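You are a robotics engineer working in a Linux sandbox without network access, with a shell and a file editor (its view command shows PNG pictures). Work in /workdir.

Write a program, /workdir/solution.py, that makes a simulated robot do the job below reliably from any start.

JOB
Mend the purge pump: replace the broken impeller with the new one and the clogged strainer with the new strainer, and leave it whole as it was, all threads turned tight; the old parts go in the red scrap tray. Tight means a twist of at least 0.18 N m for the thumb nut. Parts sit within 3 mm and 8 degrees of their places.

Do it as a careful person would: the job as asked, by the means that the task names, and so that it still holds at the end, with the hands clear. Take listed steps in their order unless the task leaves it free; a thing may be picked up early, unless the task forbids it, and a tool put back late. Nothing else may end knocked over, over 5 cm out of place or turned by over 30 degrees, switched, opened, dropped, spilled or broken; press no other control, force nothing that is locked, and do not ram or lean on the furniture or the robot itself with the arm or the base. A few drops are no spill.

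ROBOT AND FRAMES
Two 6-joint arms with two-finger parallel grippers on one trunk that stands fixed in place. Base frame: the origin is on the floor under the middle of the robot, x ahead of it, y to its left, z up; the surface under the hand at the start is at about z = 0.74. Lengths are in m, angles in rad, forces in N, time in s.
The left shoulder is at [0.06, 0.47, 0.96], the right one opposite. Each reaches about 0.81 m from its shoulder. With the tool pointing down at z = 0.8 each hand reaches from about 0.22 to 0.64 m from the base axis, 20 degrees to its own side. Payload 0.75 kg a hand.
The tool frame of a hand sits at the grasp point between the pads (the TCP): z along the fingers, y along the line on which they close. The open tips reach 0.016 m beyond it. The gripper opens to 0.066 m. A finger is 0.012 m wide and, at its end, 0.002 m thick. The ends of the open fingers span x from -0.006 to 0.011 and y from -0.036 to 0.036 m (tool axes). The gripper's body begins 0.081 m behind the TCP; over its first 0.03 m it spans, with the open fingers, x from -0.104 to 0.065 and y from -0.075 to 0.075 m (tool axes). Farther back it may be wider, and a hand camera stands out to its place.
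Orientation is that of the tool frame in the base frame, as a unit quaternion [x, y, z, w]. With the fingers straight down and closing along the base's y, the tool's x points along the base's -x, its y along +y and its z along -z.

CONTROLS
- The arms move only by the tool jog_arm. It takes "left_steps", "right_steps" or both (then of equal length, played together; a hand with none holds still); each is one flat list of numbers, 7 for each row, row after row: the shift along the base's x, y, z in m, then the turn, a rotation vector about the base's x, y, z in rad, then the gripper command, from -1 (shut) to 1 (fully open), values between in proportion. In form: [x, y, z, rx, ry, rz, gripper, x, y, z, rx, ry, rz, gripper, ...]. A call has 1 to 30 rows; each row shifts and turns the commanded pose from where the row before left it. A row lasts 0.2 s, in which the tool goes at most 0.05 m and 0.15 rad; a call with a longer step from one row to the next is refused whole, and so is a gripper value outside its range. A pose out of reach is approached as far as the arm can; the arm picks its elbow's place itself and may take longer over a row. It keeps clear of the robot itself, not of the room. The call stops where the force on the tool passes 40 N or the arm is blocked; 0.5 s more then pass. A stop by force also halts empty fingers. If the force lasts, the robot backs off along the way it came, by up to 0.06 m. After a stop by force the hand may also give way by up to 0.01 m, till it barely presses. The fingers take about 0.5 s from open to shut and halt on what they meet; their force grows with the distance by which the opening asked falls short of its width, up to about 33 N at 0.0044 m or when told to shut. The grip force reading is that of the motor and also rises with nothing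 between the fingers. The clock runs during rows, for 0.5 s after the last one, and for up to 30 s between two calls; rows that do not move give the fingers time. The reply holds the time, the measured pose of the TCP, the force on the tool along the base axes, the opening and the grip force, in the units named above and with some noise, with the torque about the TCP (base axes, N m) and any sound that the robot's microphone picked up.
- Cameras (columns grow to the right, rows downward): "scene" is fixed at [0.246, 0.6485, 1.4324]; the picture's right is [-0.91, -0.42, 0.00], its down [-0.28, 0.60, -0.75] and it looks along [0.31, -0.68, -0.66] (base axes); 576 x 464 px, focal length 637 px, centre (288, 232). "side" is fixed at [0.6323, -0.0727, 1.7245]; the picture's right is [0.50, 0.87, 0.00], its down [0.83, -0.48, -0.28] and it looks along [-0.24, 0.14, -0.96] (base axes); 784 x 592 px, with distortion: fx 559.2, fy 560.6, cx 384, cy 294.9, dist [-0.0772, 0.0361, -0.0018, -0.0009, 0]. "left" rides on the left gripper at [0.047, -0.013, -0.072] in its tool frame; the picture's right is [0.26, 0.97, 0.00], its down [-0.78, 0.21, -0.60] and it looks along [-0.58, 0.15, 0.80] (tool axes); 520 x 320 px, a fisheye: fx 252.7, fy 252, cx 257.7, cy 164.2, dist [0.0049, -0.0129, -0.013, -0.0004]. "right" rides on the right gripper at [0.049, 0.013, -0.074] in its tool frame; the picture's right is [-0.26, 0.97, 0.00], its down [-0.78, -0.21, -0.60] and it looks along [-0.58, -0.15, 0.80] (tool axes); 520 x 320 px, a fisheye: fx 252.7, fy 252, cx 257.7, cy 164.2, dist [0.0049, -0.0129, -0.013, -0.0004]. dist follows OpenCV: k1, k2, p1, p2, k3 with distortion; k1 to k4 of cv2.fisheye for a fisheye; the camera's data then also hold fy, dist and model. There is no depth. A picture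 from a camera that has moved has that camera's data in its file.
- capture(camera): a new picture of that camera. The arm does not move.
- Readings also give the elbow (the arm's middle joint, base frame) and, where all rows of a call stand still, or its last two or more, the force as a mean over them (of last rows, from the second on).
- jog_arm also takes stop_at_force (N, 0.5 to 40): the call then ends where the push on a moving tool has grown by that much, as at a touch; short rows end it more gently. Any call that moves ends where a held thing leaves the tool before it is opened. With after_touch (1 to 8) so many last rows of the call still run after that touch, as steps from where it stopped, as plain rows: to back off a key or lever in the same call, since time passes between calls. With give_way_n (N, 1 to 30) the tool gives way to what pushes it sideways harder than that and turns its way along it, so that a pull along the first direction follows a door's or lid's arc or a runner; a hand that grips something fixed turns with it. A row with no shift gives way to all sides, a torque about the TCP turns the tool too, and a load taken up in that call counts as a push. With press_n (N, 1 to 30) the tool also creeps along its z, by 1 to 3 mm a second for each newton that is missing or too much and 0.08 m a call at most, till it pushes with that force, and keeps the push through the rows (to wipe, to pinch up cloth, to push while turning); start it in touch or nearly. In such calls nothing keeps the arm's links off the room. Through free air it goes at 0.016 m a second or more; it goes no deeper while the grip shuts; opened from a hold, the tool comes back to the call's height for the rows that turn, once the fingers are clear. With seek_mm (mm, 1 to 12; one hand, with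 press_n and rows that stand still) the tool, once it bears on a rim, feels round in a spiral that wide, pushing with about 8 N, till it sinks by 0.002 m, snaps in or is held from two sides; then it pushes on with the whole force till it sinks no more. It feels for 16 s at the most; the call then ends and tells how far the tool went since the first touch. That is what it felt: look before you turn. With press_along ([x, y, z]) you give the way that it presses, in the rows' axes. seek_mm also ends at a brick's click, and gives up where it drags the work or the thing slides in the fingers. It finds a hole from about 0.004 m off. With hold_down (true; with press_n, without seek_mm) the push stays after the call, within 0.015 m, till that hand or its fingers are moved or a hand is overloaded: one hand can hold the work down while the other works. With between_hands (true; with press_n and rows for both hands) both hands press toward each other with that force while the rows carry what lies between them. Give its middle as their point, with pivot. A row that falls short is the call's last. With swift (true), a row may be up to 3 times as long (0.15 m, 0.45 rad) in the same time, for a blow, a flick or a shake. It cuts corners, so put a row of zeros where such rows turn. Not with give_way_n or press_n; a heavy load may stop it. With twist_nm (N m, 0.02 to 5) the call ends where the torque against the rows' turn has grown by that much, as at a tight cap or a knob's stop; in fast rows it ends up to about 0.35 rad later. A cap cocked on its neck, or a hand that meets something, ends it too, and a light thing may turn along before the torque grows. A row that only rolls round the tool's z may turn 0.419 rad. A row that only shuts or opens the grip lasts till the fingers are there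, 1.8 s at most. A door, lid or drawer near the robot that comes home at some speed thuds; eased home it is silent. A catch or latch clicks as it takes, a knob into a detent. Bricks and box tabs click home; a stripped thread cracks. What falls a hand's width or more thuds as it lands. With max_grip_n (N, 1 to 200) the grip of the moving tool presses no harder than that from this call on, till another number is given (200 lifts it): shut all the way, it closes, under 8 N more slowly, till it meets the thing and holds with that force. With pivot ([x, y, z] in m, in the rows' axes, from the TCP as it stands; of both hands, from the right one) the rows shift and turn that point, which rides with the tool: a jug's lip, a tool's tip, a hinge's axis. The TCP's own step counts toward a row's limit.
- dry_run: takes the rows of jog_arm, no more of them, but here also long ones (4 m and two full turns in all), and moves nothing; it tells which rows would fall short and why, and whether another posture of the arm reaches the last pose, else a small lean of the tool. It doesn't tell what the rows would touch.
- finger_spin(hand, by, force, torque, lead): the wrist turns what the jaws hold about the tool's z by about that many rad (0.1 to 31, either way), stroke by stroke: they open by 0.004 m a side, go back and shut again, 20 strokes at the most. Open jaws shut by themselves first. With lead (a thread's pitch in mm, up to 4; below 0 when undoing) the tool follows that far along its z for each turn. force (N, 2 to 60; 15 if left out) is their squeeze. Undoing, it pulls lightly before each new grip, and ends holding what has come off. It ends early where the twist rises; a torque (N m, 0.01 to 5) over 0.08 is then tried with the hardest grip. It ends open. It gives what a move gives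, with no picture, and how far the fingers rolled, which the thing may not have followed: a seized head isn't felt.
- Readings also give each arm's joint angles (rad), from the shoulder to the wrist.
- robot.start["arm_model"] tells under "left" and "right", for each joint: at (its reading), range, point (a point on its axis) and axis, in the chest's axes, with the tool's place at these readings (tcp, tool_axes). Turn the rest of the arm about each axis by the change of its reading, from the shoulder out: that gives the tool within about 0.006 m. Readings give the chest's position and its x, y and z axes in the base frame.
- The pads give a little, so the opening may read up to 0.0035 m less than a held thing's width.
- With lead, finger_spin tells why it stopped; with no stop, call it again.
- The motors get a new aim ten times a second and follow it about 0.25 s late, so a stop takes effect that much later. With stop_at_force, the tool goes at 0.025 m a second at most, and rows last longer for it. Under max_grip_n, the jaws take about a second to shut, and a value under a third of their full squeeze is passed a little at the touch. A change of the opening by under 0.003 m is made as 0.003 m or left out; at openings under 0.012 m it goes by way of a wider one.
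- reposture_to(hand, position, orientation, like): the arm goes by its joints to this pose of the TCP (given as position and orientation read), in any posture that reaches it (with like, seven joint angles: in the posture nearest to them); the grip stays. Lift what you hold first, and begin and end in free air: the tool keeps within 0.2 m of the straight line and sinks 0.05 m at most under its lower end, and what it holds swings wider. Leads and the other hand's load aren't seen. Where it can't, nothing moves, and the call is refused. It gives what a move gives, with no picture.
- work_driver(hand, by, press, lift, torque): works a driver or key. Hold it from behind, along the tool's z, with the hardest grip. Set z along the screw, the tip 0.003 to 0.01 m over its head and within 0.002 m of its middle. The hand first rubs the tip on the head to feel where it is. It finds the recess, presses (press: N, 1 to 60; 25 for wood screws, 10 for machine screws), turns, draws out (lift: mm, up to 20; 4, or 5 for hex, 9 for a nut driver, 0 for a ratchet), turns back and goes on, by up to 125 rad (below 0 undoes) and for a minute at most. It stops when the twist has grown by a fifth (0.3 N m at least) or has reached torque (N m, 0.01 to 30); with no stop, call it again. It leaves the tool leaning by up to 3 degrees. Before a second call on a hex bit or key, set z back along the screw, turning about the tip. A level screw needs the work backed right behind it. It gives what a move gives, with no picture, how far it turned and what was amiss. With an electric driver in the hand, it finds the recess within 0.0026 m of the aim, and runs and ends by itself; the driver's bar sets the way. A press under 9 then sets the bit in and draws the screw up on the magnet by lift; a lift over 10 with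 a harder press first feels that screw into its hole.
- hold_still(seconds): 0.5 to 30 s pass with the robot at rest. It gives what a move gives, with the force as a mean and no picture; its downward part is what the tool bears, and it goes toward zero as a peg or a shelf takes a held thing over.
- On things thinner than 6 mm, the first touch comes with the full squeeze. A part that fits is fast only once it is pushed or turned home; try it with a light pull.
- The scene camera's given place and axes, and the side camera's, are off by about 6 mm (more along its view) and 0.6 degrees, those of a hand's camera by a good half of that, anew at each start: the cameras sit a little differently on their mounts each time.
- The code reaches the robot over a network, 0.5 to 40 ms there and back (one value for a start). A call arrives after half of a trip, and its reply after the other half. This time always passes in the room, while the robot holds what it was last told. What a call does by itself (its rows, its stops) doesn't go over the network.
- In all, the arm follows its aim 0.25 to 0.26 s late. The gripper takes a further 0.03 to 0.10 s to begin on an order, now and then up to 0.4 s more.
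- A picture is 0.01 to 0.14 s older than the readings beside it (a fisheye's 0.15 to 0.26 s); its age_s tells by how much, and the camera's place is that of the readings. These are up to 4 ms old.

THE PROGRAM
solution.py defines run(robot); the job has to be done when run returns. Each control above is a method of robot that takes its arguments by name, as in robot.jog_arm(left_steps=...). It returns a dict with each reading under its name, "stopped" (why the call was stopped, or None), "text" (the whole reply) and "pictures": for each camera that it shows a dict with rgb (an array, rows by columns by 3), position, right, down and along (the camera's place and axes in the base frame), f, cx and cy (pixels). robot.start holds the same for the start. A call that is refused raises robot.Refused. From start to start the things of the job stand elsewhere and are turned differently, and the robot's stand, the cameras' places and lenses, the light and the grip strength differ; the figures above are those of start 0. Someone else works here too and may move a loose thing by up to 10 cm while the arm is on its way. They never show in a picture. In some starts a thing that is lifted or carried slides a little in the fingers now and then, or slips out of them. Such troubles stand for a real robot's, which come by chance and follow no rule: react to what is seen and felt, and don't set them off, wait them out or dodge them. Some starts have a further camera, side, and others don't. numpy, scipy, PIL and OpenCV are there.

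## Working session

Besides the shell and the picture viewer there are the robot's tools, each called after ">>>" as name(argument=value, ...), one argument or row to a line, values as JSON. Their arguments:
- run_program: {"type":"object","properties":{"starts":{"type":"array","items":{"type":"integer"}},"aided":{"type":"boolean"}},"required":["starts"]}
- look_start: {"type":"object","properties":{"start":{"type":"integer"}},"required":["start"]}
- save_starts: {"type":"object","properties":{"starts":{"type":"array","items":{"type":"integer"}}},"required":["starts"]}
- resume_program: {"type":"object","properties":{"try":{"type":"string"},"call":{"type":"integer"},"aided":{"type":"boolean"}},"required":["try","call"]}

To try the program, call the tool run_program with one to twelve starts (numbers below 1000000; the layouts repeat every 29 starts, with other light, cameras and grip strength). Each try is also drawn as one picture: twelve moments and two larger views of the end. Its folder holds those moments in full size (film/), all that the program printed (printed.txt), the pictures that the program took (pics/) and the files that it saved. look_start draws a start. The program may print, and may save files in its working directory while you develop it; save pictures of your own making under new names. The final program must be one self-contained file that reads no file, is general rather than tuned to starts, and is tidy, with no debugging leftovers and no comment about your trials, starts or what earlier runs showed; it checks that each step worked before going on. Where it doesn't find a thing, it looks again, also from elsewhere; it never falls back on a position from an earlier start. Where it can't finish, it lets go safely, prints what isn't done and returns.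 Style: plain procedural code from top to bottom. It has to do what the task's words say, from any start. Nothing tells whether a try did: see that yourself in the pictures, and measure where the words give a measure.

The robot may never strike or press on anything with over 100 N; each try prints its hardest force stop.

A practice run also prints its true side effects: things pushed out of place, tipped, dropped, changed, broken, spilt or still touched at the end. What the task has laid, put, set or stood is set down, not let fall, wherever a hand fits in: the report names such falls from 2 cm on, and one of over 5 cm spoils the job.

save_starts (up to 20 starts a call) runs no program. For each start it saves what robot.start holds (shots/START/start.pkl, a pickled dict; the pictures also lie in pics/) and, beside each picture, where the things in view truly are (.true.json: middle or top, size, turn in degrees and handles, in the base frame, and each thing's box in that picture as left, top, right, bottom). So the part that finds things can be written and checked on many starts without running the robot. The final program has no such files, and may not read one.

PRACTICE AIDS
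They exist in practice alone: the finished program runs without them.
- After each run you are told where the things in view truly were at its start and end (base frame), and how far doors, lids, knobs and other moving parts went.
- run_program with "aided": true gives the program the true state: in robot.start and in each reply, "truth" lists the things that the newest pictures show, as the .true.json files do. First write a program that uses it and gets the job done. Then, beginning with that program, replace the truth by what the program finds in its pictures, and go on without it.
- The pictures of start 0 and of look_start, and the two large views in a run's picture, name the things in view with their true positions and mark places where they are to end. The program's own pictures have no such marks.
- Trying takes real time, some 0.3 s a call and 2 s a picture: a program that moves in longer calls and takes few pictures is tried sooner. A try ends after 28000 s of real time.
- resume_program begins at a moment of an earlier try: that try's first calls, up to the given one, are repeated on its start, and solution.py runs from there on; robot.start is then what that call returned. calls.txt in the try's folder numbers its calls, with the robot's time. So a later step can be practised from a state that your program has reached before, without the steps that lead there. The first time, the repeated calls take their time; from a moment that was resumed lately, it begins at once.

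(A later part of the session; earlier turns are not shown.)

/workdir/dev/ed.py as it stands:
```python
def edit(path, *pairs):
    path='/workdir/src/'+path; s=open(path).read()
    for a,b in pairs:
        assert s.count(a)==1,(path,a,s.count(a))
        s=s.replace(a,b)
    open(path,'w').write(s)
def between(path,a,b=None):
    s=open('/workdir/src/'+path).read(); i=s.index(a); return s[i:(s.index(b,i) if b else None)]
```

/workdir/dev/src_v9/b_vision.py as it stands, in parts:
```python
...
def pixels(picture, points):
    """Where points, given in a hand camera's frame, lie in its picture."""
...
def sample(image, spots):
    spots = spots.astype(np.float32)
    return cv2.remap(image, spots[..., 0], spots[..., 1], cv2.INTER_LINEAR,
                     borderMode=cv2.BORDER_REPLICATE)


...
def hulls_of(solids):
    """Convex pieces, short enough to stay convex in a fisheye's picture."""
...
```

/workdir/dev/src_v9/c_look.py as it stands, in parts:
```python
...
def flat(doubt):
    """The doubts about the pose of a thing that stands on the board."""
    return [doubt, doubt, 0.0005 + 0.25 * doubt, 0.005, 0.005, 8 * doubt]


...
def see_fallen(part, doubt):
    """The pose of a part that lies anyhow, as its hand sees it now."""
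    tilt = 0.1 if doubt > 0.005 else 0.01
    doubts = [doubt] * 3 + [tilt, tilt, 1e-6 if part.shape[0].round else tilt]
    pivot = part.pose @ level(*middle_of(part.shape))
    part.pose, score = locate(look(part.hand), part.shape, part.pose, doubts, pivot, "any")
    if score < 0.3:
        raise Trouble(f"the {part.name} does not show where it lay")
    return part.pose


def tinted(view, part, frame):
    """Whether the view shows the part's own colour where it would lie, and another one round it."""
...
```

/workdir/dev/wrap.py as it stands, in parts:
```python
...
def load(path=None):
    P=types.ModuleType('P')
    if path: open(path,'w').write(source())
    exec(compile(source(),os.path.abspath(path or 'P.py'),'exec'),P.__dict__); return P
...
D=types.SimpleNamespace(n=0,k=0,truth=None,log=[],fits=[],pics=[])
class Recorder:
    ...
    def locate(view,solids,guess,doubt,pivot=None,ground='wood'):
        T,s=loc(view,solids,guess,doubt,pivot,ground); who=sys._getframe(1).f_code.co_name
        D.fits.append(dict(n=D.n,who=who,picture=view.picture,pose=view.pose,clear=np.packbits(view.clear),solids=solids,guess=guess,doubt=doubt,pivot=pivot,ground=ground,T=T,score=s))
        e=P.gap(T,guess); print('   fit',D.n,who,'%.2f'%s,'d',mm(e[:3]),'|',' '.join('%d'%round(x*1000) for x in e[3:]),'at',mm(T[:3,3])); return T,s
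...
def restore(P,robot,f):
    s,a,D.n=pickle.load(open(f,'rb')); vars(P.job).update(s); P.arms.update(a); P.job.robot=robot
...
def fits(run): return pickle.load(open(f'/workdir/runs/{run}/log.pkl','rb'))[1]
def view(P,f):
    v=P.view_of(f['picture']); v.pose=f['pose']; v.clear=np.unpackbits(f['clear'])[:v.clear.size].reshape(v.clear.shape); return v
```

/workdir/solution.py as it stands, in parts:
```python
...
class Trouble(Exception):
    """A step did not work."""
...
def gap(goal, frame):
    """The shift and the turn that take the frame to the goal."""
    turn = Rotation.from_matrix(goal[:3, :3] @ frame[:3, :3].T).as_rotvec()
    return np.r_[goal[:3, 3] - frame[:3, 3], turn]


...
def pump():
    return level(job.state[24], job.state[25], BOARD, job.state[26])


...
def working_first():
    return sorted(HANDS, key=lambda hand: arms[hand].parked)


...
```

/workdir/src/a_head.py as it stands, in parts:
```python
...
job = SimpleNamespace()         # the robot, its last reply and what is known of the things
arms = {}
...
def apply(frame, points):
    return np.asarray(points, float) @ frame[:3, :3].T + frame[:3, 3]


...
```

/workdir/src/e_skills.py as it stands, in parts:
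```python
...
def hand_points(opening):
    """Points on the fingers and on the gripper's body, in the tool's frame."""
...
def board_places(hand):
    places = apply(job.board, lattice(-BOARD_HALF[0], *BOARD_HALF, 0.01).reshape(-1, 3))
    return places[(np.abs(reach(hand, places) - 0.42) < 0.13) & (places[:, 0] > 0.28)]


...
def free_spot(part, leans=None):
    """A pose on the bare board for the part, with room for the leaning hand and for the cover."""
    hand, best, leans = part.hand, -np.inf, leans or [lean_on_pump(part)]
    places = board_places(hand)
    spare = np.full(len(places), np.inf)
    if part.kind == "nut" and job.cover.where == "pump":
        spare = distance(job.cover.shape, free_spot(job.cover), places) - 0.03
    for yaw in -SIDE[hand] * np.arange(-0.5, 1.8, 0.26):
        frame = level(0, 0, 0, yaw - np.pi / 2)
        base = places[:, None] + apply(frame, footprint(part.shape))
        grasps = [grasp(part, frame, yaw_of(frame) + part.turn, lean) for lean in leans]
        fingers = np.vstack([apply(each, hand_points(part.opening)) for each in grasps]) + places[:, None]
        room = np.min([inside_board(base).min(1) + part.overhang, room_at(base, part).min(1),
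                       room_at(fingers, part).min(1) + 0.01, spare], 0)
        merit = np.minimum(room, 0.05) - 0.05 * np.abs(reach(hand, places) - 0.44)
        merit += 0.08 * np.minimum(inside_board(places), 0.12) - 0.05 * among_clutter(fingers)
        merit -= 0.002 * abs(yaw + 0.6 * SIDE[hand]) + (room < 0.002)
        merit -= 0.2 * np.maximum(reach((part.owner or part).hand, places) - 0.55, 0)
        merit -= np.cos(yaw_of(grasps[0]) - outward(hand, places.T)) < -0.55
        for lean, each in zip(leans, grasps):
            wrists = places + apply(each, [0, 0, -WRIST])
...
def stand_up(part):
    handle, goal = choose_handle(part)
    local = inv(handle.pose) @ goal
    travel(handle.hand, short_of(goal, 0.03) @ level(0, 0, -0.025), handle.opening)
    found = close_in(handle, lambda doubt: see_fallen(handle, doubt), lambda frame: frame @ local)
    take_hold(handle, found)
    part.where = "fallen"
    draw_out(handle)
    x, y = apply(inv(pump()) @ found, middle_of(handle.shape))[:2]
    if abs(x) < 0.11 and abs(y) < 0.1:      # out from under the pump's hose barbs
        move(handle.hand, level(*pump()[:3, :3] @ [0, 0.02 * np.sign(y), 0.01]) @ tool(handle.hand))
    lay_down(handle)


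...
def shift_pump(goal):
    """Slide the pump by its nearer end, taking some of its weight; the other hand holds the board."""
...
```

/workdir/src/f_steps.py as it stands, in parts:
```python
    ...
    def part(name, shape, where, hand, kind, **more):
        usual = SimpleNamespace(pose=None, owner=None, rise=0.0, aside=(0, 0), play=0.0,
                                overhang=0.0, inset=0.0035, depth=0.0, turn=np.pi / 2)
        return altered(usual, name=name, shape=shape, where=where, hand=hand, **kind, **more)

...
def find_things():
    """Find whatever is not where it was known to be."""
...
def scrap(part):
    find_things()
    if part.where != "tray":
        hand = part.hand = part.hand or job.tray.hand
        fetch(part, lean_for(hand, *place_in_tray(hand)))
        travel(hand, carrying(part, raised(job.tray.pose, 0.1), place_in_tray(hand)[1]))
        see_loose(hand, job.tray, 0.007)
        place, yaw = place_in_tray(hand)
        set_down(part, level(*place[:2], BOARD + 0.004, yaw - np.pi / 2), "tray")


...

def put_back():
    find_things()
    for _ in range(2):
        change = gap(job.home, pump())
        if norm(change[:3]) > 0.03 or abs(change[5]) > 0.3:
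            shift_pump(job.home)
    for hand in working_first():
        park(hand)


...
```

```bash
cd /workdir; cat > dev/tr.py <<'E'
import sys,time; sys.path.insert(0,'/workdir/dev')
from wrap import *
P=load()
for k in range(100,111):
    run=f'021_start{k}'; F=fits(run); out={0:[],1:[]}
    for i,st in ((0,6),(1,8)):
        restore(P,None,f'/workdir/runs/{run}/state_{st}.pkl'); part=P.job.old[i]; n0=D.n; seen=set()
        part.shape=(P.impeller_shape if i==0 else P.strainer_shape)('brown','grime')
        for f in F:
            if f['n']<=n0 or f['n'] in seen: continue
            seen.add(f['n']); c=P.apply(P.inv(f['pose'])@part.pose,np.vstack(P.hulls_of(part.shape)))
            if c[:,2].min()<0 or np.linalg.norm(c.mean(0))>.2: continue
            v=view(P,f); v.wood=P.arms[f['picture']['cam']].wood; u=P.pixels(v.picture,c)
            if P.sample(v.clear,u[None]).mean()<.7: continue
            T,s=P.locate(v,part.shape,part.pose,P.flat(.003),ground='any'); T2,s2=P.locate(v,part.shape,part.pose,P.flat(.003),ground='red')
            out[i].append('%.2f/%.2f%s'%(s,s2,'T' if P.tinted(v,part,T) else ''))
            if len(out[i])>=3: break
    print(k,out)
E
python3 dev/tr.py
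```

```text
100 {0: ['0.73/0.73T', '0.69/0.69T'], 1: []}
101 {0: ['0.65/0.65T'], 1: []}
102 {0: ['0.80/0.80T', '0.75/0.75T'], 1: []}
103 {0: ['0.59/0.59T'], 1: []}
104 {0: ['0.70/0.70T'], 1: []}
105 {0: ['0.73/0.73T', '0.81/0.81T', '0.67/0.67T'], 1: ['0.69/0.69', '0.50/0.50T', '0.46/0.46T']}
106 {0: [], 1: []}
107 {0: ['0.73/0.73T', '0.68/0.68T'], 1: []}
108 {0: ['0.75/0.75T', '0.74/0.74T'], 1: []}
109 {0: ['0.56/0.56T'], 1: []}
110 {0: ['0.74/0.74T', '0.66/0.66T'], 1: []}
```

```bash
cd /workdir; sed -i 's/see_fallen/see_lying/' src/*.py; python3 - <<'E'
import sys; sys.path.insert(0,'dev')
from ed import *
edit('c_look.py',('''"""The pose of a part that lies anyhow, as its hand sees it now."""''','''"""The pose of a part that lies anyhow and on any ground, as its hand sees it now."""'''))
edit('f_steps.py',
('''yaw - np.pi / 2), "tray")
''','''yaw - np.pi / 2), "fallen")
        see_lying(part, 0.003)      # till it shows in the tray, it counts as fallen
        part.where = "tray"
'''),
(between('f_steps.py','def put_back():','    for hand in working_first():\n        park'),'''def pump_at_home():
    change = gap(job.home, pump())
    return norm(change[:3]) < 0.03 and abs(change[5]) < 0.3


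def put_back():
    find_things()
    if not pump_at_home():
        shift_pump(job.home)
    if not pump_at_home():
        raise Trouble("the pump is not yet back in its place")
'''))
edit('e_skills.py',
('''        fingers = np.vstack([apply(each, hand_points(part.opening)) for each in grasps]) + places[:, None]
''','''        fingers = places[:, None] + np.vstack([apply(each, points) for each in grasps])
'''),
('''    places = board_places(hand)
    spare =''','''    places, points = board_places(hand), hand_points(part.opening)
    spare ='''))
E
python3 dev/names.py; python3 dev/build.py; python3 dev/hc.py 1; grep -nE "open\(|note\(|truth|pickle|import |print\(" solution.py; cp -r src dev/src_v10; cp solution.py dev/solution_v10.py
```

```text
unused {'run'}
locate undefined set() unused set() shadows {'fit'}
calibrate undefined set() unused {'eye'} shadows {'fit'}
search undefined set() unused set() shadows {'fit'}
[]
1821 lines; longest 105
nut       0.420 -0.186 t3.14 r n g13 d1 z [ 0.56 -0.   -0.83] y [ 0. -1.] left 1.80 offlow 251 spot [ 0.38 -0.13] 84 5.0s
nut       0.420 -0.186 t0.82 r n g13 d1 z [ 0.2  -0.05 -0.98] y [0.97 0.18] left 0.13 offlow 251 spot [ 0.39 -0.21] 251 4.7s
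nut       0.420 -0.186 t0.82 r n g13 d5 z [-0.03  0.   -1.  ] y [0. 1.] left 0.04 offlow 251 spot [ 0.38 -0.22] 81 4.7s
nut       0.420 -0.186 t1.57 r n g13 d1 z [ 0.26  0.1  -0.96] y [0.97 0.  ] left 0.72 offlow 251 spot [ 0.38 -0.13] 84 4.6s
nut       0.423 -0.186 t1.57 r n g13 d5 z [-0.38  0.   -0.92] y [0. 1.] left 0.43 offlow 251 spot [ 0.38 -0.14] 81 4.6s
nut       0.434 0.300 t0.82 l n g13 d5 z [ 0.01  0.03 -1.  ] y [ 0.95 -0.32] left 0.04 offlow 102 spot [0.4  0.23] 251 5.5s
7:from itertools import product
8:from types import SimpleNamespace
10:import cv2
11:import numpy as np
12:from numpy.linalg import inv, norm
13:from scipy.optimize import least_squares
14:from scipy.spatial.transform import Rotation
1113:def footprint(solids):
1173:        base = places[:, None] + apply(frame, footprint(part.shape))
1531:            points = apply(thing.pose, footprint(thing.shape)) - shifts[:, None]
1533:        cost -= np.minimum(inside_board(apply(frame, footprint(PUMP_BASE)) + shifts[:, None]).min(1), 0)
1790:            print(f"Trouble trying to {name}: {trouble}")
1819:        print("Not done: " + "; ".join(step[0] for step in steps))
1821:        print("The pump is mended.")
```

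>>> run_program(
  starts=[147,148,149,150,151,152,153,154,155,156,157,158],
)

```text
start 147: the program ran to its end; ended at 1080 s after 680 calls; force stops 0; side effects: none; picture: runs/038_start147/film.png
truly, at the start (base frame, m): purge pump body middle [0.349, -0.078, 0.793], turned -76.0 degrees; new impeller middle [0.485, 0.022, 0.762], turned 127.0 degrees; new strainer middle [0.371, 0.106, 0.763], turned -143.0 degrees; pump cover middle [0.349, -0.078, 0.826], turned -76.0 degrees; thumb nut middle [0.333, -0.014, 0.832], turned -76.0 degrees; thumb nut middle [0.365, -0.142, 0.832], turned -76.0 degrees; red scrap tray top [0.524, -0.115, 0.753], turned 88.0 degrees; purge pump parts board middle [0.43, -0.07, 0.744], turned -90.0 degrees; red scrap tray middle [0.524, -0.115, 0.761], turned 88.0 degrees; folded teal t-shirt middle [0.373, -0.508, 0.771], turned -89.0 degrees; folded teal t-shirt middle [0.366, -0.503, 0.75], turned -91.0 degrees; red long-sleeved top middle [0.5, 0.348, 0.768], its own corners (two of the hem, then the upper outer ends) [[0.513, 0.264, 0.744], [0.469, 0.273, 0.741], [0.427, 0.352, 0.755], [0.498, 0.408, 0.755]], the middle of its top edge [0.419, 0.369, 0.753], 15% lying open
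truly, at the end (base frame, m): purge pump body middle [0.349, -0.079, 0.793], turned -75.0 degrees; new impeller middle [0.344, -0.059, 0.816], turned 111.0 degrees; new strainer middle [0.357, -0.107, 0.817], turned -156.0 degrees; pump cover middle [0.349, -0.081, 0.826], turned -75.0 degrees; thumb nut middle [0.332, -0.016, 0.832], turned -51.0 degrees; thumb nut middle [0.366, -0.143, 0.832], turned 62.0 degrees; broken impeller middle [0.527, -0.088, 0.766], turned -91.0 degrees; clogged strainer middle [0.505, -0.143, 0.767], turned -88.0 degrees; red scrap tray top [0.525, -0.117, 0.753], turned 88.0 degrees; folded teal t-shirt middle [0.373, -0.508, 0.771], turned -89.0 degrees; folded teal t-shirt middle [0.366, -0.503, 0.75], turned -91.0 degrees; red long-sleeved top middle [0.5, 0.348, 0.768], its own corners (two of the hem, then the upper outer ends) [[0.513, 0.264, 0.744], [0.469, 0.273, 0.741], [0.427, 0.352, 0.755], [0.498, 0.408, 0.755]], the middle of its top edge [0.419, 0.369, 0.753], 15% lying open; yellow t-shirt middle [0.593, -0.495, 0.769], its own corners (two of the hem, then the upper outer ends) [[0.642, -0.515, 0.742], [0.576, -0.51, 0.741], [0.508, -0.515, 0.741], [0.659, -0.457, 0.741]], the middle of its top edge [0.539, -0.48, 0.762], 20% lying open
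Trouble trying to fit the cover: the pump does not show where it was
Trouble trying to fit the cover: the pump does not show where it was
The pump is mended.

start 148: the program ran to its end; ended at 1015 s after 652 calls; force stops 0; side effects: none; picture: runs/038_start148/film.png
truly, at the start (base frame, m): purge pump body middle [0.388, 0.005, 0.793], turned -72.0 degrees; new impeller middle [0.521, 0.227, 0.762], turned -70.0 degrees; new strainer middle [0.373, 0.224, 0.763], turned 51.0 degrees; pump cover middle [0.388, 0.005, 0.826], turned -72.0 degrees; thumb nut middle [0.368, 0.068, 0.832], turned -72.0 degrees; thumb nut middle [0.407, -0.058, 0.832], turned -72.0 degrees; red scrap tray top [0.5, -0.205, 0.753], turned -90.0 degrees; red scrap tray middle [0.5, -0.205, 0.761], turned -90.0 degrees; folded teal t-shirt middle [0.373, -0.408, 0.771], turned -89.0 degrees; folded teal t-shirt middle [0.367, -0.402, 0.75], turned -91.0 degrees; purge pump parts board middle [0.43, 0.03, 0.744], turned -90.0 degrees; yellow t-shirt middle [0.594, -0.395, 0.769], its own corners (two of the hem, then the upper outer ends) [[0.642, -0.415, 0.742], [0.576, -0.409, 0.741], [0.508, -0.415, 0.741], [0.659, -0.357, 0.741]], the middle of its top edge [0.539, -0.38, 0.762], 20% lying open; red long-sleeved top middle [0.5, 0.448, 0.768], its own corners (two of the hem, then the upper outer ends) [[0.513, 0.364, 0.744], [0.469, 0.373, 0.741], [0.427, 0.452, 0.755], [0.498, 0.508, 0.755]], the middle of its top edge [0.419, 0.469, 0.753], 15% lying open
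truly, at the end (base frame, m): purge pump body middle [0.392, 0.011, 0.793], turned -68.0 degrees; new impeller middle [0.384, 0.031, 0.816], turned -95.0 degrees; new strainer middle [0.402, -0.016, 0.817], turned 39.0 degrees; pump cover middle [0.392, 0.01, 0.826], turned -69.0 degrees; thumb nut middle [0.367, 0.072, 0.832], turned 57.0 degrees; thumb nut middle [0.416, -0.051, 0.832], turned -1.0 degrees; broken impeller middle [0.505, -0.177, 0.766], turned -93.0 degrees; clogged strainer middle [0.484, -0.232, 0.767], turned -94.0 degrees; red scrap tray top [0.503, -0.203, 0.753], turned -90.0 degrees; folded teal t-shirt middle [0.373, -0.408, 0.771], turned -89.0 degrees; folded teal t-shirt middle [0.367, -0.402, 0.75], turned -91.0 degrees; red long-sleeved top middle [0.5, 0.448, 0.768], its own corners (two of the hem, then the upper outer ends) [[0.513, 0.364, 0.744], [0.469, 0.373, 0.741], [0.427, 0.452, 0.755], [0.498, 0.508, 0.755]], the middle of its top edge [0.419, 0.469, 0.753], 15% lying open; yellow t-shirt middle [0.594, -0.395, 0.769], its own corners (two of the hem, then the upper outer ends) [[0.642, -0.415, 0.742], [0.576, -0.409, 0.741], [0.508, -0.415, 0.741], [0.659, -0.357, 0.741]], the middle of its top edge [0.539, -0.38, 0.762], 20% lying open; red scrap tray middle [0.503, -0.203, 0.761], turned -90.0 degrees
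Trouble trying to fit the new strainer: the new strainer does not show where it was
The pump is mended.

start 149: the program ran to its end; ended at 1004 s after 661 calls; force stops 0; side effects: none; picture: runs/038_start149/film.png
truly, at the start (base frame, m): purge pump body middle [0.397, -0.006, 0.793], turned -97.0 degrees; new impeller middle [0.547, 0.239, 0.762], turned -50.0 degrees; new strainer middle [0.339, 0.178, 0.763], turned -176.0 degrees; pump cover middle [0.397, -0.006, 0.826], turned -97.0 degrees; thumb nut middle [0.405, 0.06, 0.832], turned -97.0 degrees; thumb nut middle [0.389, -0.071, 0.832], turned -97.0 degrees; red scrap tray top [0.5, -0.205, 0.753], turned -90.0 degrees; purge pump parts board middle [0.43, 0.03, 0.744], turned -90.0 degrees; red scrap tray middle [0.5, -0.205, 0.761], turned -90.0 degrees; folded teal t-shirt middle [0.373, -0.408, 0.771], turned -89.0 degrees; folded teal t-shirt middle [0.367, -0.403, 0.75], turned -91.0 degrees; red long-sleeved top middle [0.5, 0.448, 0.768], its own corners (two of the hem, then the upper outer ends) [[0.513, 0.364, 0.744], [0.469, 0.373, 0.741], [0.427, 0.452, 0.755], [0.498, 0.508, 0.755]], the middle of its top edge [0.419, 0.469, 0.753], 15% lying open
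truly, at the end (base frame, m): purge pump body middle [0.399, -0.004, 0.793], turned -97.0 degrees; new impeller middle [0.402, 0.017, 0.816], turned -78.0 degrees; new strainer middle [0.396, -0.033, 0.817], turned 172.0 degrees; pump cover middle [0.4, -0.004, 0.826], turned -97.0 degrees; thumb nut middle [0.407, 0.061, 0.832], turned 23.0 degrees; thumb nut middle [0.391, -0.07, 0.832], turned 55.0 degrees; broken impeller middle [0.502, -0.178, 0.766], turned -120.0 degrees; clogged strainer middle [0.485, -0.231, 0.767], turned -117.0 degrees; red scrap tray top [0.502, -0.204, 0.753], turned -90.0 degrees; folded teal t-shirt middle [0.373, -0.408, 0.771], turned -89.0 degrees; folded teal t-shirt middle [0.367, -0.403, 0.75], turned -91.0 degrees; red long-sleeved top middle [0.5, 0.448, 0.768], its own corners (two of the hem, then the upper outer ends) [[0.513, 0.364, 0.744], [0.469, 0.373, 0.741], [0.427, 0.452, 0.755], [0.498, 0.508, 0.755]], the middle of its top edge [0.419, 0.469, 0.753], 15% lying open; yellow t-shirt middle [0.593, -0.395, 0.769], its own corners (two of the hem, then the upper outer ends) [[0.642, -0.415, 0.742], [0.576, -0.41, 0.741], [0.508, -0.415, 0.741], [0.659, -0.357, 0.741]], the middle of its top edge [0.539, -0.38, 0.762], 20% lying open; red scrap tray middle [0.502, -0.204, 0.761], turned -90.0 degrees
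Trouble trying to take off the cover: the right arm stopped in row 7 (right hand): the held thing left the tool; the commanded pose is now the measured one
Trouble trying to fit the new impeller: the new impeller does not show where it was
The pump is mended.

start 150: the program ran to its end; ended at 1166 s after 710 calls; force stops 0; side effects: none; picture: runs/038_start150/film.png
truly, at the start (base frame, m): purge pump body middle [0.398, 0.094, 0.793], turned -96.0 degrees; new impeller middle [0.541, 0.189, 0.762], turned 143.0 degrees; new strainer middle [0.38, 0.256, 0.763], turned -84.0 degrees; pump cover middle [0.398, 0.094, 0.826], turned -96.0 degrees; thumb nut middle [0.405, 0.159, 0.832], turned -96.0 degrees; thumb nut middle [0.391, 0.028, 0.832], turned -96.0 degrees; red scrap tray top [0.5, -0.155, 0.753], turned -90.0 degrees; purge pump parts board middle [0.43, 0.08, 0.744], turned -90.0 degrees; red scrap tray middle [0.5, -0.155, 0.761], turned -90.0 degrees; red long-sleeved top middle [0.5, 0.498, 0.768], its own corners (two of the hem, then the upper outer ends) [[0.513, 0.414, 0.744], [0.469, 0.423, 0.741], [0.427, 0.502, 0.755], [0.498, 0.558, 0.755]], the middle of its top edge [0.419, 0.519, 0.753], 15% lying open; folded teal t-shirt middle [0.373, -0.358, 0.771], turned -89.0 degrees; folded teal t-shirt middle [0.367, -0.353, 0.75], turned -91.0 degrees
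truly, at the end (base frame, m): purge pump body middle [0.395, 0.093, 0.793], turned -98.0 degrees; new impeller middle [0.398, 0.114, 0.816], turned 118.0 degrees; new strainer middle [0.391, 0.065, 0.817], turned -110.0 degrees; pump cover middle [0.396, 0.092, 0.826], turned -98.0 degrees; thumb nut middle [0.404, 0.158, 0.832], turned 32.0 degrees; thumb nut middle [0.386, 0.028, 0.832], turned -5.0 degrees; broken impeller middle [0.508, -0.122, 0.766], turned -118.0 degrees; clogged strainer middle [0.504, -0.177, 0.767], turned -118.0 degrees; red scrap tray top [0.504, -0.153, 0.753], turned -90.0 degrees; folded teal t-shirt middle [0.373, -0.358, 0.771], turned -89.0 degrees; folded teal t-shirt middle [0.367, -0.353, 0.75], turned -91.0 degrees; red long-sleeved top middle [0.5, 0.498, 0.768], its own corners (two of the hem, then the upper outer ends) [[0.513, 0.414, 0.744], [0.469, 0.423, 0.741], [0.427, 0.502, 0.755], [0.498, 0.558, 0.755]], the middle of its top edge [0.419, 0.519, 0.753], 15% lying open; yellow t-shirt middle [0.593, -0.345, 0.769], its own corners (two of the hem, then the upper outer ends) [[0.642, -0.365, 0.742], [0.576, -0.36, 0.741], [0.508, -0.365, 0.741], [0.659, -0.307, 0.741]], the middle of its top edge [0.539, -0.33, 0.762], 20% lying open; red scrap tray middle [0.504, -0.153, 0.761], turned -90.0 degrees; purge pump parts board middle [0.434, 0.083, 0.744], turned -90.0 degrees
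Trouble trying to take off the right nut: the right arm stopped in row 25 (right hand): the held thing left the tool; the commanded pose is now the measured one
Trouble trying to take off the right nut: the right nut does not show where it lay
The pump is mended.

start 151: the program ran to its end; ended at 1034 s after 651 calls; force stops 0; side effects: none; picture: runs/038_start151/film.png
truly, at the start (base frame, m): purge pump body middle [0.447, -0.056, 0.793], turned -99.0 degrees; new impeller middle [0.492, 0.152, 0.762], turned -133.0 degrees; new strainer middle [0.33, 0.142, 0.763], turned 34.0 degrees; pump cover middle [0.447, -0.056, 0.826], turned -99.0 degrees; thumb nut middle [0.457, 0.009, 0.832], turned -99.0 degrees; thumb nut middle [0.437, -0.121, 0.832], turned -99.0 degrees; red scrap tray top [0.5, -0.305, 0.753], turned -90.0 degrees; purge pump parts board middle [0.43, -0.07, 0.744], turned -90.0 degrees; red long-sleeved top middle [0.5, 0.348, 0.768], its own corners (two of the hem, then the upper outer ends) [[0.513, 0.264, 0.744], [0.469, 0.273, 0.741], [0.427, 0.352, 0.755], [0.498, 0.408, 0.755]], the middle of its top edge [0.419, 0.369, 0.753], 15% lying open; red scrap tray middle [0.5, -0.305, 0.761], turned -90.0 degrees
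truly, at the end (base frame, m): purge pump body middle [0.445, -0.054, 0.793], turned -99.0 degrees; new impeller middle [0.448, -0.032, 0.816], turned -151.0 degrees; new strainer middle [0.441, -0.081, 0.817], turned 29.0 degrees; pump cover middle [0.445, -0.053, 0.826], turned -99.0 degrees; thumb nut middle [0.456, 0.011, 0.832], turned 0.0 degrees; thumb nut middle [0.434, -0.119, 0.832], turned 38.0 degrees; broken impeller middle [0.507, -0.273, 0.766], turned -130.0 degrees; clogged strainer middle [0.504, -0.325, 0.767], turned -132.0 degrees; red scrap tray top [0.504, -0.302, 0.753], turned -90.0 degrees; folded teal t-shirt middle [0.373, -0.508, 0.771], turned -89.0 degrees; folded teal t-shirt middle [0.366, -0.503, 0.75], turned -91.0 degrees; red long-sleeved top middle [0.5, 0.348, 0.768], its own corners (two of the hem, then the upper outer ends) [[0.513, 0.264, 0.744], [0.469, 0.273, 0.741], [0.427, 0.352, 0.755], [0.498, 0.408, 0.755]], the middle of its top edge [0.419, 0.369, 0.753], 15% lying open; red scrap tray middle [0.504, -0.302, 0.761], turned -90.0 degrees; yellow t-shirt middle [0.593, -0.495, 0.769], its own corners (two of the hem, then the upper outer ends) [[0.642, -0.515, 0.742], [0.576, -0.51, 0.741], [0.508, -0.515, 0.741], [0.659, -0.457, 0.741]], the middle of its top edge [0.539, -0.48, 0.762], 20% lying open
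The pump is mended.

start 152: the program ran to its end; ended at 1050 s after 674 calls; force stops 0; side effects: none; picture: runs/038_start152/film.png
truly, at the start (base frame, m): purge pump body middle [0.438, 0.047, 0.793], turned -94.0 degrees; new impeller middle [0.568, 0.121, 0.762], turned -21.0 degrees; new strainer middle [0.412, 0.285, 0.763], turned -132.0 degrees; pump cover middle [0.438, 0.047, 0.826], turned -94.0 degrees; thumb nut middle [0.443, 0.113, 0.832], turned -94.0 degrees; thumb nut middle [0.433, -0.019, 0.832], turned -94.0 degrees; red scrap tray top [0.5, -0.155, 0.753], turned -90.0 degrees; red scrap tray middle [0.5, -0.155, 0.761], turned -90.0 degrees; purge pump parts board middle [0.43, 0.08, 0.744], turned -90.0 degrees; folded teal t-shirt middle [0.373, -0.358, 0.771], turned -89.0 degrees; folded teal t-shirt middle [0.367, -0.353, 0.75], turned -91.0 degrees; red long-sleeved top middle [0.5, 0.498, 0.768], its own corners (two of the hem, then the upper outer ends) [[0.513, 0.414, 0.744], [0.469, 0.423, 0.741], [0.427, 0.502, 0.755], [0.498, 0.558, 0.755]], the middle of its top edge [0.419, 0.519, 0.753], 15% lying open; yellow t-shirt middle [0.593, -0.345, 0.769], its own corners (two of the hem, then the upper outer ends) [[0.642, -0.365, 0.742], [0.576, -0.36, 0.741], [0.508, -0.365, 0.741], [0.659, -0.307, 0.741]], the middle of its top edge [0.539, -0.33, 0.762], 20% lying open
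truly, at the end (base frame, m): purge pump body middle [0.439, 0.047, 0.793], turned -94.0 degrees; new impeller middle [0.44, 0.069, 0.816], turned -34.0 degrees; new strainer middle [0.437, 0.019, 0.817], turned -155.0 degrees; pump cover middle [0.439, 0.046, 0.826], turned -94.0 degrees; thumb nut middle [0.444, 0.113, 0.832], turned 87.0 degrees; thumb nut middle [0.433, -0.019, 0.832], turned -24.0 degrees; broken impeller middle [0.507, -0.125, 0.766], turned -114.0 degrees; clogged strainer middle [0.481, -0.181, 0.767], turned -112.0 degrees; red scrap tray top [0.502, -0.154, 0.753], turned -90.0 degrees; folded teal t-shirt middle [0.373, -0.358, 0.771], turned -89.0 degrees; folded teal t-shirt middle [0.367, -0.353, 0.75], turned -91.0 degrees; red long-sleeved top middle [0.5, 0.498, 0.768], its own corners (two of the hem, then the upper outer ends) [[0.513, 0.414, 0.744], [0.469, 0.423, 0.741], [0.427, 0.502, 0.755], [0.498, 0.558, 0.755]], the middle of its top edge [0.419, 0.519, 0.753], 15% lying open; yellow t-shirt middle [0.593, -0.345, 0.769], its own corners (two of the hem, then the upper outer ends) [[0.642, -0.365, 0.742], [0.576, -0.36, 0.741], [0.508, -0.365, 0.741], [0.659, -0.307, 0.741]], the middle of its top edge [0.539, -0.33, 0.762], 20% lying open; red scrap tray middle [0.502, -0.154, 0.761], turned -90.0 degrees; purge pump parts board middle [0.432, 0.081, 0.744], turned -90.0 degrees
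The pump is mended.

start 153: the program ran to its end; ended at 1066 s after 690 calls; force stops 0; side effects: none; picture: runs/038_start153/film.png
truly, at the start (base frame, m): purge pump body middle [0.458, -0.02, 0.793], turned -95.0 degrees; new impeller middle [0.622, 0.1, 0.762], turned -14.0 degrees; new strainer middle [0.429, 0.226, 0.763], turned 77.0 degrees; pump cover middle [0.458, -0.02, 0.826], turned -95.0 degrees; thumb nut middle [0.463, 0.046, 0.832], turned -95.0 degrees; thumb nut middle [0.452, -0.086, 0.832], turned -95.0 degrees; red scrap tray top [0.55, -0.205, 0.753], turned -90.0 degrees; purge pump parts board middle [0.48, 0.03, 0.744], turned -90.0 degrees; red long-sleeved top middle [0.55, 0.448, 0.768], its own corners (two of the hem, then the upper outer ends) [[0.563, 0.364, 0.744], [0.519, 0.373, 0.741], [0.477, 0.452, 0.755], [0.548, 0.508, 0.755]], the middle of its top edge [0.469, 0.469, 0.753], 15% lying open; red scrap tray middle [0.55, -0.205, 0.761], turned -90.0 degrees; folded teal t-shirt middle [0.423, -0.408, 0.771], turned -89.0 degrees; folded teal t-shirt middle [0.417, -0.403, 0.75], turned -91.0 degrees
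truly, at the end (base frame, m): purge pump body middle [0.458, -0.017, 0.793], turned -95.0 degrees; new impeller middle [0.459, 0.005, 0.816], turned -32.0 degrees; new strainer middle [0.456, -0.046, 0.817], turned 54.0 degrees; pump cover middle [0.459, -0.018, 0.826], turned -95.0 degrees; thumb nut middle [0.464, 0.049, 0.832], turned 41.0 degrees; thumb nut middle [0.452, -0.082, 0.832], turned -25.0 degrees; broken impeller middle [0.552, -0.229, 0.766], turned -121.0 degrees; clogged strainer middle [0.552, -0.179, 0.767], turned -112.0 degrees; red scrap tray top [0.552, -0.204, 0.753], turned -90.0 degrees; folded teal t-shirt middle [0.423, -0.408, 0.771], turned -89.0 degrees; folded teal t-shirt middle [0.417, -0.403, 0.75], turned -91.0 degrees; red long-sleeved top middle [0.55, 0.448, 0.768], its own corners (two of the hem, then the upper outer ends) [[0.563, 0.364, 0.744], [0.519, 0.373, 0.741], [0.477, 0.452, 0.755], [0.548, 0.508, 0.755]], the middle of its top edge [0.469, 0.469, 0.753], 15% lying open; red scrap tray middle [0.552, -0.204, 0.761], turned -90.0 degrees; yellow t-shirt middle [0.643, -0.395, 0.769], its own corners (two of the hem, then the upper outer ends) [[0.692, -0.415, 0.742], [0.626, -0.41, 0.741], [0.558, -0.415, 0.741], [0.709, -0.357, 0.741]], the middle of its top edge [0.589, -0.38, 0.762], 20% lying open
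The pump is mended.

start 154: the program ran to its end; ended at 1048 s after 676 calls; force stops 0; side effects: none; picture: runs/038_start154/film.png
truly, at the start (base frame, m): purge pump body middle [0.442, -0.044, 0.793], turned -76.0 degrees; new impeller middle [0.577, -0.013, 0.762], turned -95.0 degrees; new strainer middle [0.436, 0.181, 0.763], turned 74.0 degrees; pump cover middle [0.442, -0.044, 0.826], turned -76.0 degrees; thumb nut middle [0.426, 0.02, 0.832], turned -76.0 degrees; thumb nut middle [0.458, -0.108, 0.832], turned -76.0 degrees; red scrap tray top [0.55, -0.255, 0.753], turned -90.0 degrees; purge pump parts board middle [0.48, -0.02, 0.744], turned -90.0 degrees; red scrap tray middle [0.55, -0.255, 0.761], turned -90.0 degrees; red long-sleeved top middle [0.55, 0.398, 0.768], its own corners (two of the hem, then the upper outer ends) [[0.563, 0.314, 0.744], [0.519, 0.323, 0.741], [0.477, 0.402, 0.755], [0.548, 0.458, 0.755]], the middle of its top edge [0.469, 0.419, 0.753], 15% lying open
truly, at the end (base frame, m): purge pump body middle [0.444, -0.047, 0.793], turned -75.0 degrees; new impeller middle [0.437, -0.026, 0.816], turned -117.0 degrees; new strainer middle [0.451, -0.074, 0.817], turned 54.0 degrees; pump cover middle [0.444, -0.046, 0.826], turned -74.0 degrees; thumb nut middle [0.426, 0.016, 0.832], turned 80.0 degrees; thumb nut middle [0.461, -0.111, 0.832], turned 47.0 degrees; broken impeller middle [0.554, -0.23, 0.766], turned -102.0 degrees; clogged strainer middle [0.532, -0.284, 0.767], turned -102.0 degrees; red scrap tray top [0.553, -0.254, 0.753], turned -90.0 degrees; folded teal t-shirt middle [0.423, -0.458, 0.771], turned -89.0 degrees; folded teal t-shirt middle [0.417, -0.452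, 0.75], turned -91.0 degrees; red long-sleeved top middle [0.55, 0.398, 0.768], its own corners (two of the hem, then the upper outer ends) [[0.563, 0.314, 0.744], [0.519, 0.323, 0.741], [0.477, 0.402, 0.755], [0.548, 0.458, 0.755]], the middle of its top edge [0.469, 0.419, 0.753], 15% lying open; red scrap tray middle [0.553, -0.254, 0.761], turned -90.0 degrees; yellow t-shirt middle [0.644, -0.445, 0.769], its own corners (two of the hem, then the upper outer ends) [[0.692, -0.465, 0.742], [0.626, -0.459, 0.741], [0.558, -0.465, 0.741], [0.709, -0.407, 0.741]], the middle of its top edge [0.589, -0.43, 0.762], 20% lying open
The pump is mended.

start 155: the program ran to its end; ended at 939 s after 611 calls; force stops 0; side effects: none; picture: runs/038_start155/film.png
truly, at the start (base frame, m): purge pump body middle [0.42, 0.0, 0.793], turned -83.0 degrees; new impeller middle [0.512, 0.153, 0.762], turned -34.0 degrees; new strainer middle [0.369, 0.147, 0.763], turned 112.0 degrees; pump cover middle [0.42, 0.0, 0.826], turned -83.0 degrees; thumb nut middle [0.412, 0.066, 0.832], turned -83.0 degrees; thumb nut middle [0.428, -0.065, 0.832], turned -83.0 degrees; red scrap tray top [0.5, -0.205, 0.753], turned -90.0 degrees; purge pump parts board middle [0.43, 0.03, 0.744], turned -90.0 degrees; red scrap tray middle [0.5, -0.205, 0.761], turned -90.0 degrees; folded teal t-shirt middle [0.373, -0.408, 0.771], turned -89.0 degrees; folded teal t-shirt middle [0.367, -0.403, 0.75], turned -91.0 degrees
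truly, at the end (base frame, m): purge pump body middle [0.422, 0.003, 0.793], turned -80.0 degrees; new impeller middle [0.418, 0.024, 0.816], turned -48.0 degrees; new strainer middle [0.427, -0.026, 0.817], turned 105.0 degrees; pump cover middle [0.421, 0.003, 0.826], turned -80.0 degrees; thumb nut middle [0.41, 0.068, 0.832], turned 15.0 degrees; thumb nut middle [0.433, -0.062, 0.832], turned -1.0 degrees; broken impeller middle [0.504, -0.228, 0.766], turned -107.0 degrees; clogged strainer middle [0.522, -0.175, 0.767], turned -83.0 degrees; red scrap tray top [0.502, -0.205, 0.753], turned -90.0 degrees; folded teal t-shirt middle [0.373, -0.408, 0.771], turned -89.0 degrees; folded teal t-shirt middle [0.367, -0.403, 0.75], turned -91.0 degrees; red long-sleeved top middle [0.5, 0.448, 0.768], its own corners (two of the hem, then the upper outer ends) [[0.513, 0.364, 0.744], [0.469, 0.373, 0.741], [0.427, 0.452, 0.755], [0.498, 0.508, 0.755]], the middle of its top edge [0.419, 0.469, 0.753], 15% lying open; yellow t-shirt middle [0.593, -0.395, 0.769], its own corners (two of the hem, then the upper outer ends) [[0.642, -0.415, 0.742], [0.576, -0.41, 0.741], [0.508, -0.415, 0.741], [0.659, -0.357, 0.741]], the middle of its top edge [0.539, -0.38, 0.762], 20% lying open; red scrap tray middle [0.502, -0.205, 0.761], turned -90.0 degrees
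The pump is mended.

start 156: the program ran to its end; ended at 961 s after 627 calls; force stops 0; side effects: none; picture: runs/038_start156/film.png
truly, at the start (base frame, m): purge pump body middle [0.407, -0.001, 0.793], turned -71.0 degrees; new impeller middle [0.562, 0.057, 0.762], turned 26.0 degrees; new strainer middle [0.394, 0.179, 0.763], turned -108.0 degrees; pump cover middle [0.407, -0.001, 0.826], turned -71.0 degrees; thumb nut middle [0.386, 0.062, 0.832], turned -71.0 degrees; thumb nut middle [0.428, -0.063, 0.832], turned -71.0 degrees; red scrap tray top [0.499, -0.256, 0.753], turned -90.0 degrees; purge pump parts board middle [0.431, -0.02, 0.744], turned -90.0 degrees; red scrap tray middle [0.499, -0.256, 0.761], turned -90.0 degrees; red long-sleeved top middle [0.5, 0.398, 0.768], its own corners (two of the hem, then the upper outer ends) [[0.513, 0.314, 0.744], [0.469, 0.323, 0.741], [0.427, 0.402, 0.755], [0.498, 0.458, 0.755]], the middle of its top edge [0.419, 0.419, 0.753], 15% lying open; folded teal t-shirt middle [0.373, -0.458, 0.771], turned -89.0 degrees; folded teal t-shirt middle [0.366, -0.453, 0.75], turned -91.0 degrees
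truly, at the end (base frame, m): purge pump body middle [0.419, -0.01, 0.793], turned -71.0 degrees; new impeller middle [0.411, 0.01, 0.816], turned 14.0 degrees; new strainer middle [0.428, -0.037, 0.817], turned -123.0 degrees; pump cover middle [0.419, -0.009, 0.826], turned -71.0 degrees; thumb nut middle [0.397, 0.052, 0.832], turned -58.0 degrees; thumb nut middle [0.441, -0.073, 0.832], turned 34.0 degrees; broken impeller middle [0.507, -0.29, 0.766], turned -102.0 degrees; clogged strainer middle [0.511, -0.24, 0.767], turned -93.0 degrees; red scrap tray top [0.508, -0.266, 0.753], turned -91.0 degrees; folded teal t-shirt middle [0.373, -0.458, 0.771], turned -89.0 degrees; folded teal t-shirt middle [0.366, -0.453, 0.75], turned -91.0 degrees; red long-sleeved top middle [0.5, 0.398, 0.768], its own corners (two of the hem, then the upper outer ends) [[0.513, 0.314, 0.744], [0.469, 0.323, 0.741], [0.427, 0.402, 0.755], [0.498, 0.458, 0.755]], the middle of its top edge [0.419, 0.419, 0.753], 15% lying open; red scrap tray middle [0.508, -0.266, 0.761], turned -91.0 degrees; yellow t-shirt middle [0.593, -0.445, 0.769], its own corners (two of the hem, then the upper outer ends) [[0.642, -0.465, 0.742], [0.576, -0.46, 0.741], [0.508, -0.465, 0.741], [0.659, -0.407, 0.741]], the middle of its top edge [0.539, -0.43, 0.762], 20% lying open
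The pump is mended.

start 157: the program ran to its end; ended at 1022 s after 654 calls; force stops 0; side effects: none; picture: runs/038_start157/film.png
truly, at the start (base frame, m): purge pump body middle [0.424, 0.036, 0.793], turned -46.0 degrees; new impeller middle [0.51, 0.279, 0.762], turned 0.0 degrees; new strainer middle [0.293, 0.079, 0.763], turned -176.0 degrees; pump cover middle [0.424, 0.036, 0.826], turned -46.0 degrees; thumb nut middle [0.378, 0.083, 0.832], turned -46.0 degrees; thumb nut middle [0.47, -0.011, 0.832], turned -46.0 degrees; red scrap tray top [0.45, -0.155, 0.753], turned -90.0 degrees; red scrap tray middle [0.45, -0.155, 0.761], turned -90.0 degrees; folded teal t-shirt middle [0.323, -0.358, 0.771], turned -89.0 degrees; purge pump parts board middle [0.38, 0.08, 0.744], turned -90.0 degrees; folded teal t-shirt middle [0.317, -0.352, 0.75], turned -91.0 degrees; yellow t-shirt middle [0.544, -0.345, 0.769], its own corners (two of the hem, then the upper outer ends) [[0.592, -0.365, 0.742], [0.526, -0.359, 0.741], [0.458, -0.365, 0.741], [0.609, -0.307, 0.741]], the middle of its top edge [0.489, -0.33, 0.762], 20% lying open
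truly, at the end (base frame, m): purge pump body middle [0.424, 0.031, 0.793], turned -48.0 degrees; new impeller middle [0.41, 0.048, 0.816], turned 8.0 degrees; new strainer middle [0.443, 0.011, 0.817], turned -132.0 degrees; pump cover middle [0.424, 0.031, 0.826], turned -48.0 degrees; thumb nut middle [0.38, 0.08, 0.832], turned 89.0 degrees; thumb nut middle [0.469, -0.017, 0.832], turned 35.0 degrees; broken impeller middle [0.455, -0.174, 0.766], turned -107.0 degrees; clogged strainer middle [0.476, -0.121, 0.767], turned -102.0 degrees; red scrap tray top [0.453, -0.153, 0.753], turned -90.0 degrees; folded teal t-shirt middle [0.323, -0.358, 0.771], turned -89.0 degrees; folded teal t-shirt middle [0.317, -0.352, 0.75], turned -91.0 degrees; red long-sleeved top middle [0.45, 0.498, 0.768], its own corners (two of the hem, then the upper outer ends) [[0.463, 0.414, 0.744], [0.419, 0.423, 0.741], [0.377, 0.502, 0.755], [0.448, 0.558, 0.755]], the middle of its top edge [0.369, 0.519, 0.753], 15% lying open; yellow t-shirt middle [0.544, -0.345, 0.769], its own corners (two of the hem, then the upper outer ends) [[0.592, -0.365, 0.742], [0.526, -0.359, 0.741], [0.458, -0.365, 0.741], [0.609, -0.307, 0.741]], the middle of its top edge [0.489, -0.33, 0.762], 20% lying open; red scrap tray middle [0.453, -0.153, 0.761], turned -90.0 degrees; purge pump parts board middle [0.383, 0.082, 0.744], turned -90.0 degrees
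The pump is mended.

start 158: the program ran to its end; ended at 709 s after 459 calls; force stops 0; side effects: none; picture: runs/038_start158/film.png
truly, at the start (base frame, m): purge pump body middle [0.465, -0.025, 0.793], turned -84.0 degrees; new impeller middle [0.525, 0.12, 0.762], turned 22.0 degrees; new strainer middle [0.389, 0.152, 0.763], turned 167.0 degrees; pump cover middle [0.465, -0.025, 0.826], turned -84.0 degrees; thumb nut middle [0.458, 0.04, 0.832], turned -84.0 degrees; thumb nut middle [0.472, -0.091, 0.832], turned -84.0 degrees; red scrap tray top [0.5, -0.205, 0.753], turned -90.0 degrees; purge pump parts board middle [0.43, 0.03, 0.744], turned -90.0 degrees; red scrap tray middle [0.5, -0.205, 0.761], turned -90.0 degrees; folded teal t-shirt middle [0.373, -0.408, 0.771], turned -89.0 degrees; folded teal t-shirt middle [0.367, -0.403, 0.75], turned -91.0 degrees
truly, at the end (base frame, m): purge pump body middle [0.432, -0.008, 0.793], turned -84.0 degrees; new impeller middle [0.53, 0.258, 0.762], turned 42.0 degrees; new strainer middle [0.391, 0.15, 0.763], turned 167.0 degrees; pump cover middle [0.329, -0.162, 0.76], turned -72.0 degrees; thumb nut middle [0.443, 0.215, 0.758], turned 59.0 degrees; thumb nut middle [0.316, -0.01, 0.758], turned 43.0 degrees; broken impeller middle [0.501, -0.231, 0.766], turned -109.0 degrees; clogged strainer middle [0.435, -0.037, 0.817], turned -84.0 degrees; red scrap tray top [0.501, -0.207, 0.753], turned -90.0 degrees; red long-sleeved top middle [0.5, 0.448, 0.768], its own corners (two of the hem, then the upper outer ends) [[0.513, 0.364, 0.744], [0.469, 0.373, 0.741], [0.427, 0.452, 0.755], [0.498, 0.508, 0.755]], the middle of its top edge [0.419, 0.469, 0.753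], 15% lying open; folded teal t-shirt middle [0.373, -0.408, 0.771], turned -89.0 degrees; folded teal t-shirt middle [0.367, -0.403, 0.75], turned -91.0 degrees; purge pump parts board middle [0.432, 0.028, 0.744], turned -90.0 degrees; purge pump leaflet middle [0.804, 0.148, 0.873], turned -81.0 degrees; yellow t-shirt middle [0.593, -0.395, 0.769], its own corners (two of the hem, then the upper outer ends) [[0.642, -0.415, 0.742], [0.576, -0.41, 0.741], [0.508, -0.415, 0.741], [0.659, -0.357, 0.741]], the middle of its top edge [0.539, -0.38, 0.762], 20% lying open; red scrap tray middle [0.501, -0.207, 0.761], turned -90.0 degrees
Trouble trying to fit the new impeller: the new impeller does not show where it was
Trouble trying to fit the new impeller: the left arm can't go that way smoothly
Trouble trying to fit the new impeller: the left arm can't go that way smoothly
Trouble trying to fit the new impeller: the left arm can't go that way smoothly
Trouble trying to fit the new impeller: the left arm can't go that way smoothly
Trouble trying to fit the new impeller: the left arm can't go that way smoothly
Trouble trying to fit the new impeller: the left arm can't go that way smoothly
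Trouble trying to let go safely: the left arm can't go that way smoothly
Trouble trying to let go safely: the left arm can't go that way smoothly
Trouble trying to let go safely: the left arm can't go that way smoothly
Trouble trying to let go safely: the left arm can't go that way smoothly
Trouble trying to let go safely: the left arm can't go that way smoothly
Trouble trying to let go safely: the left arm can't go that way smoothly
Trouble trying to let go safely: the left arm can't go that way smoothly
Not done: fit the new impeller; put the clogged strainer in the tray; fit the new strainer; fit the cover; screw the left nut tight; screw the right nut tight; put the pump back in its place
```

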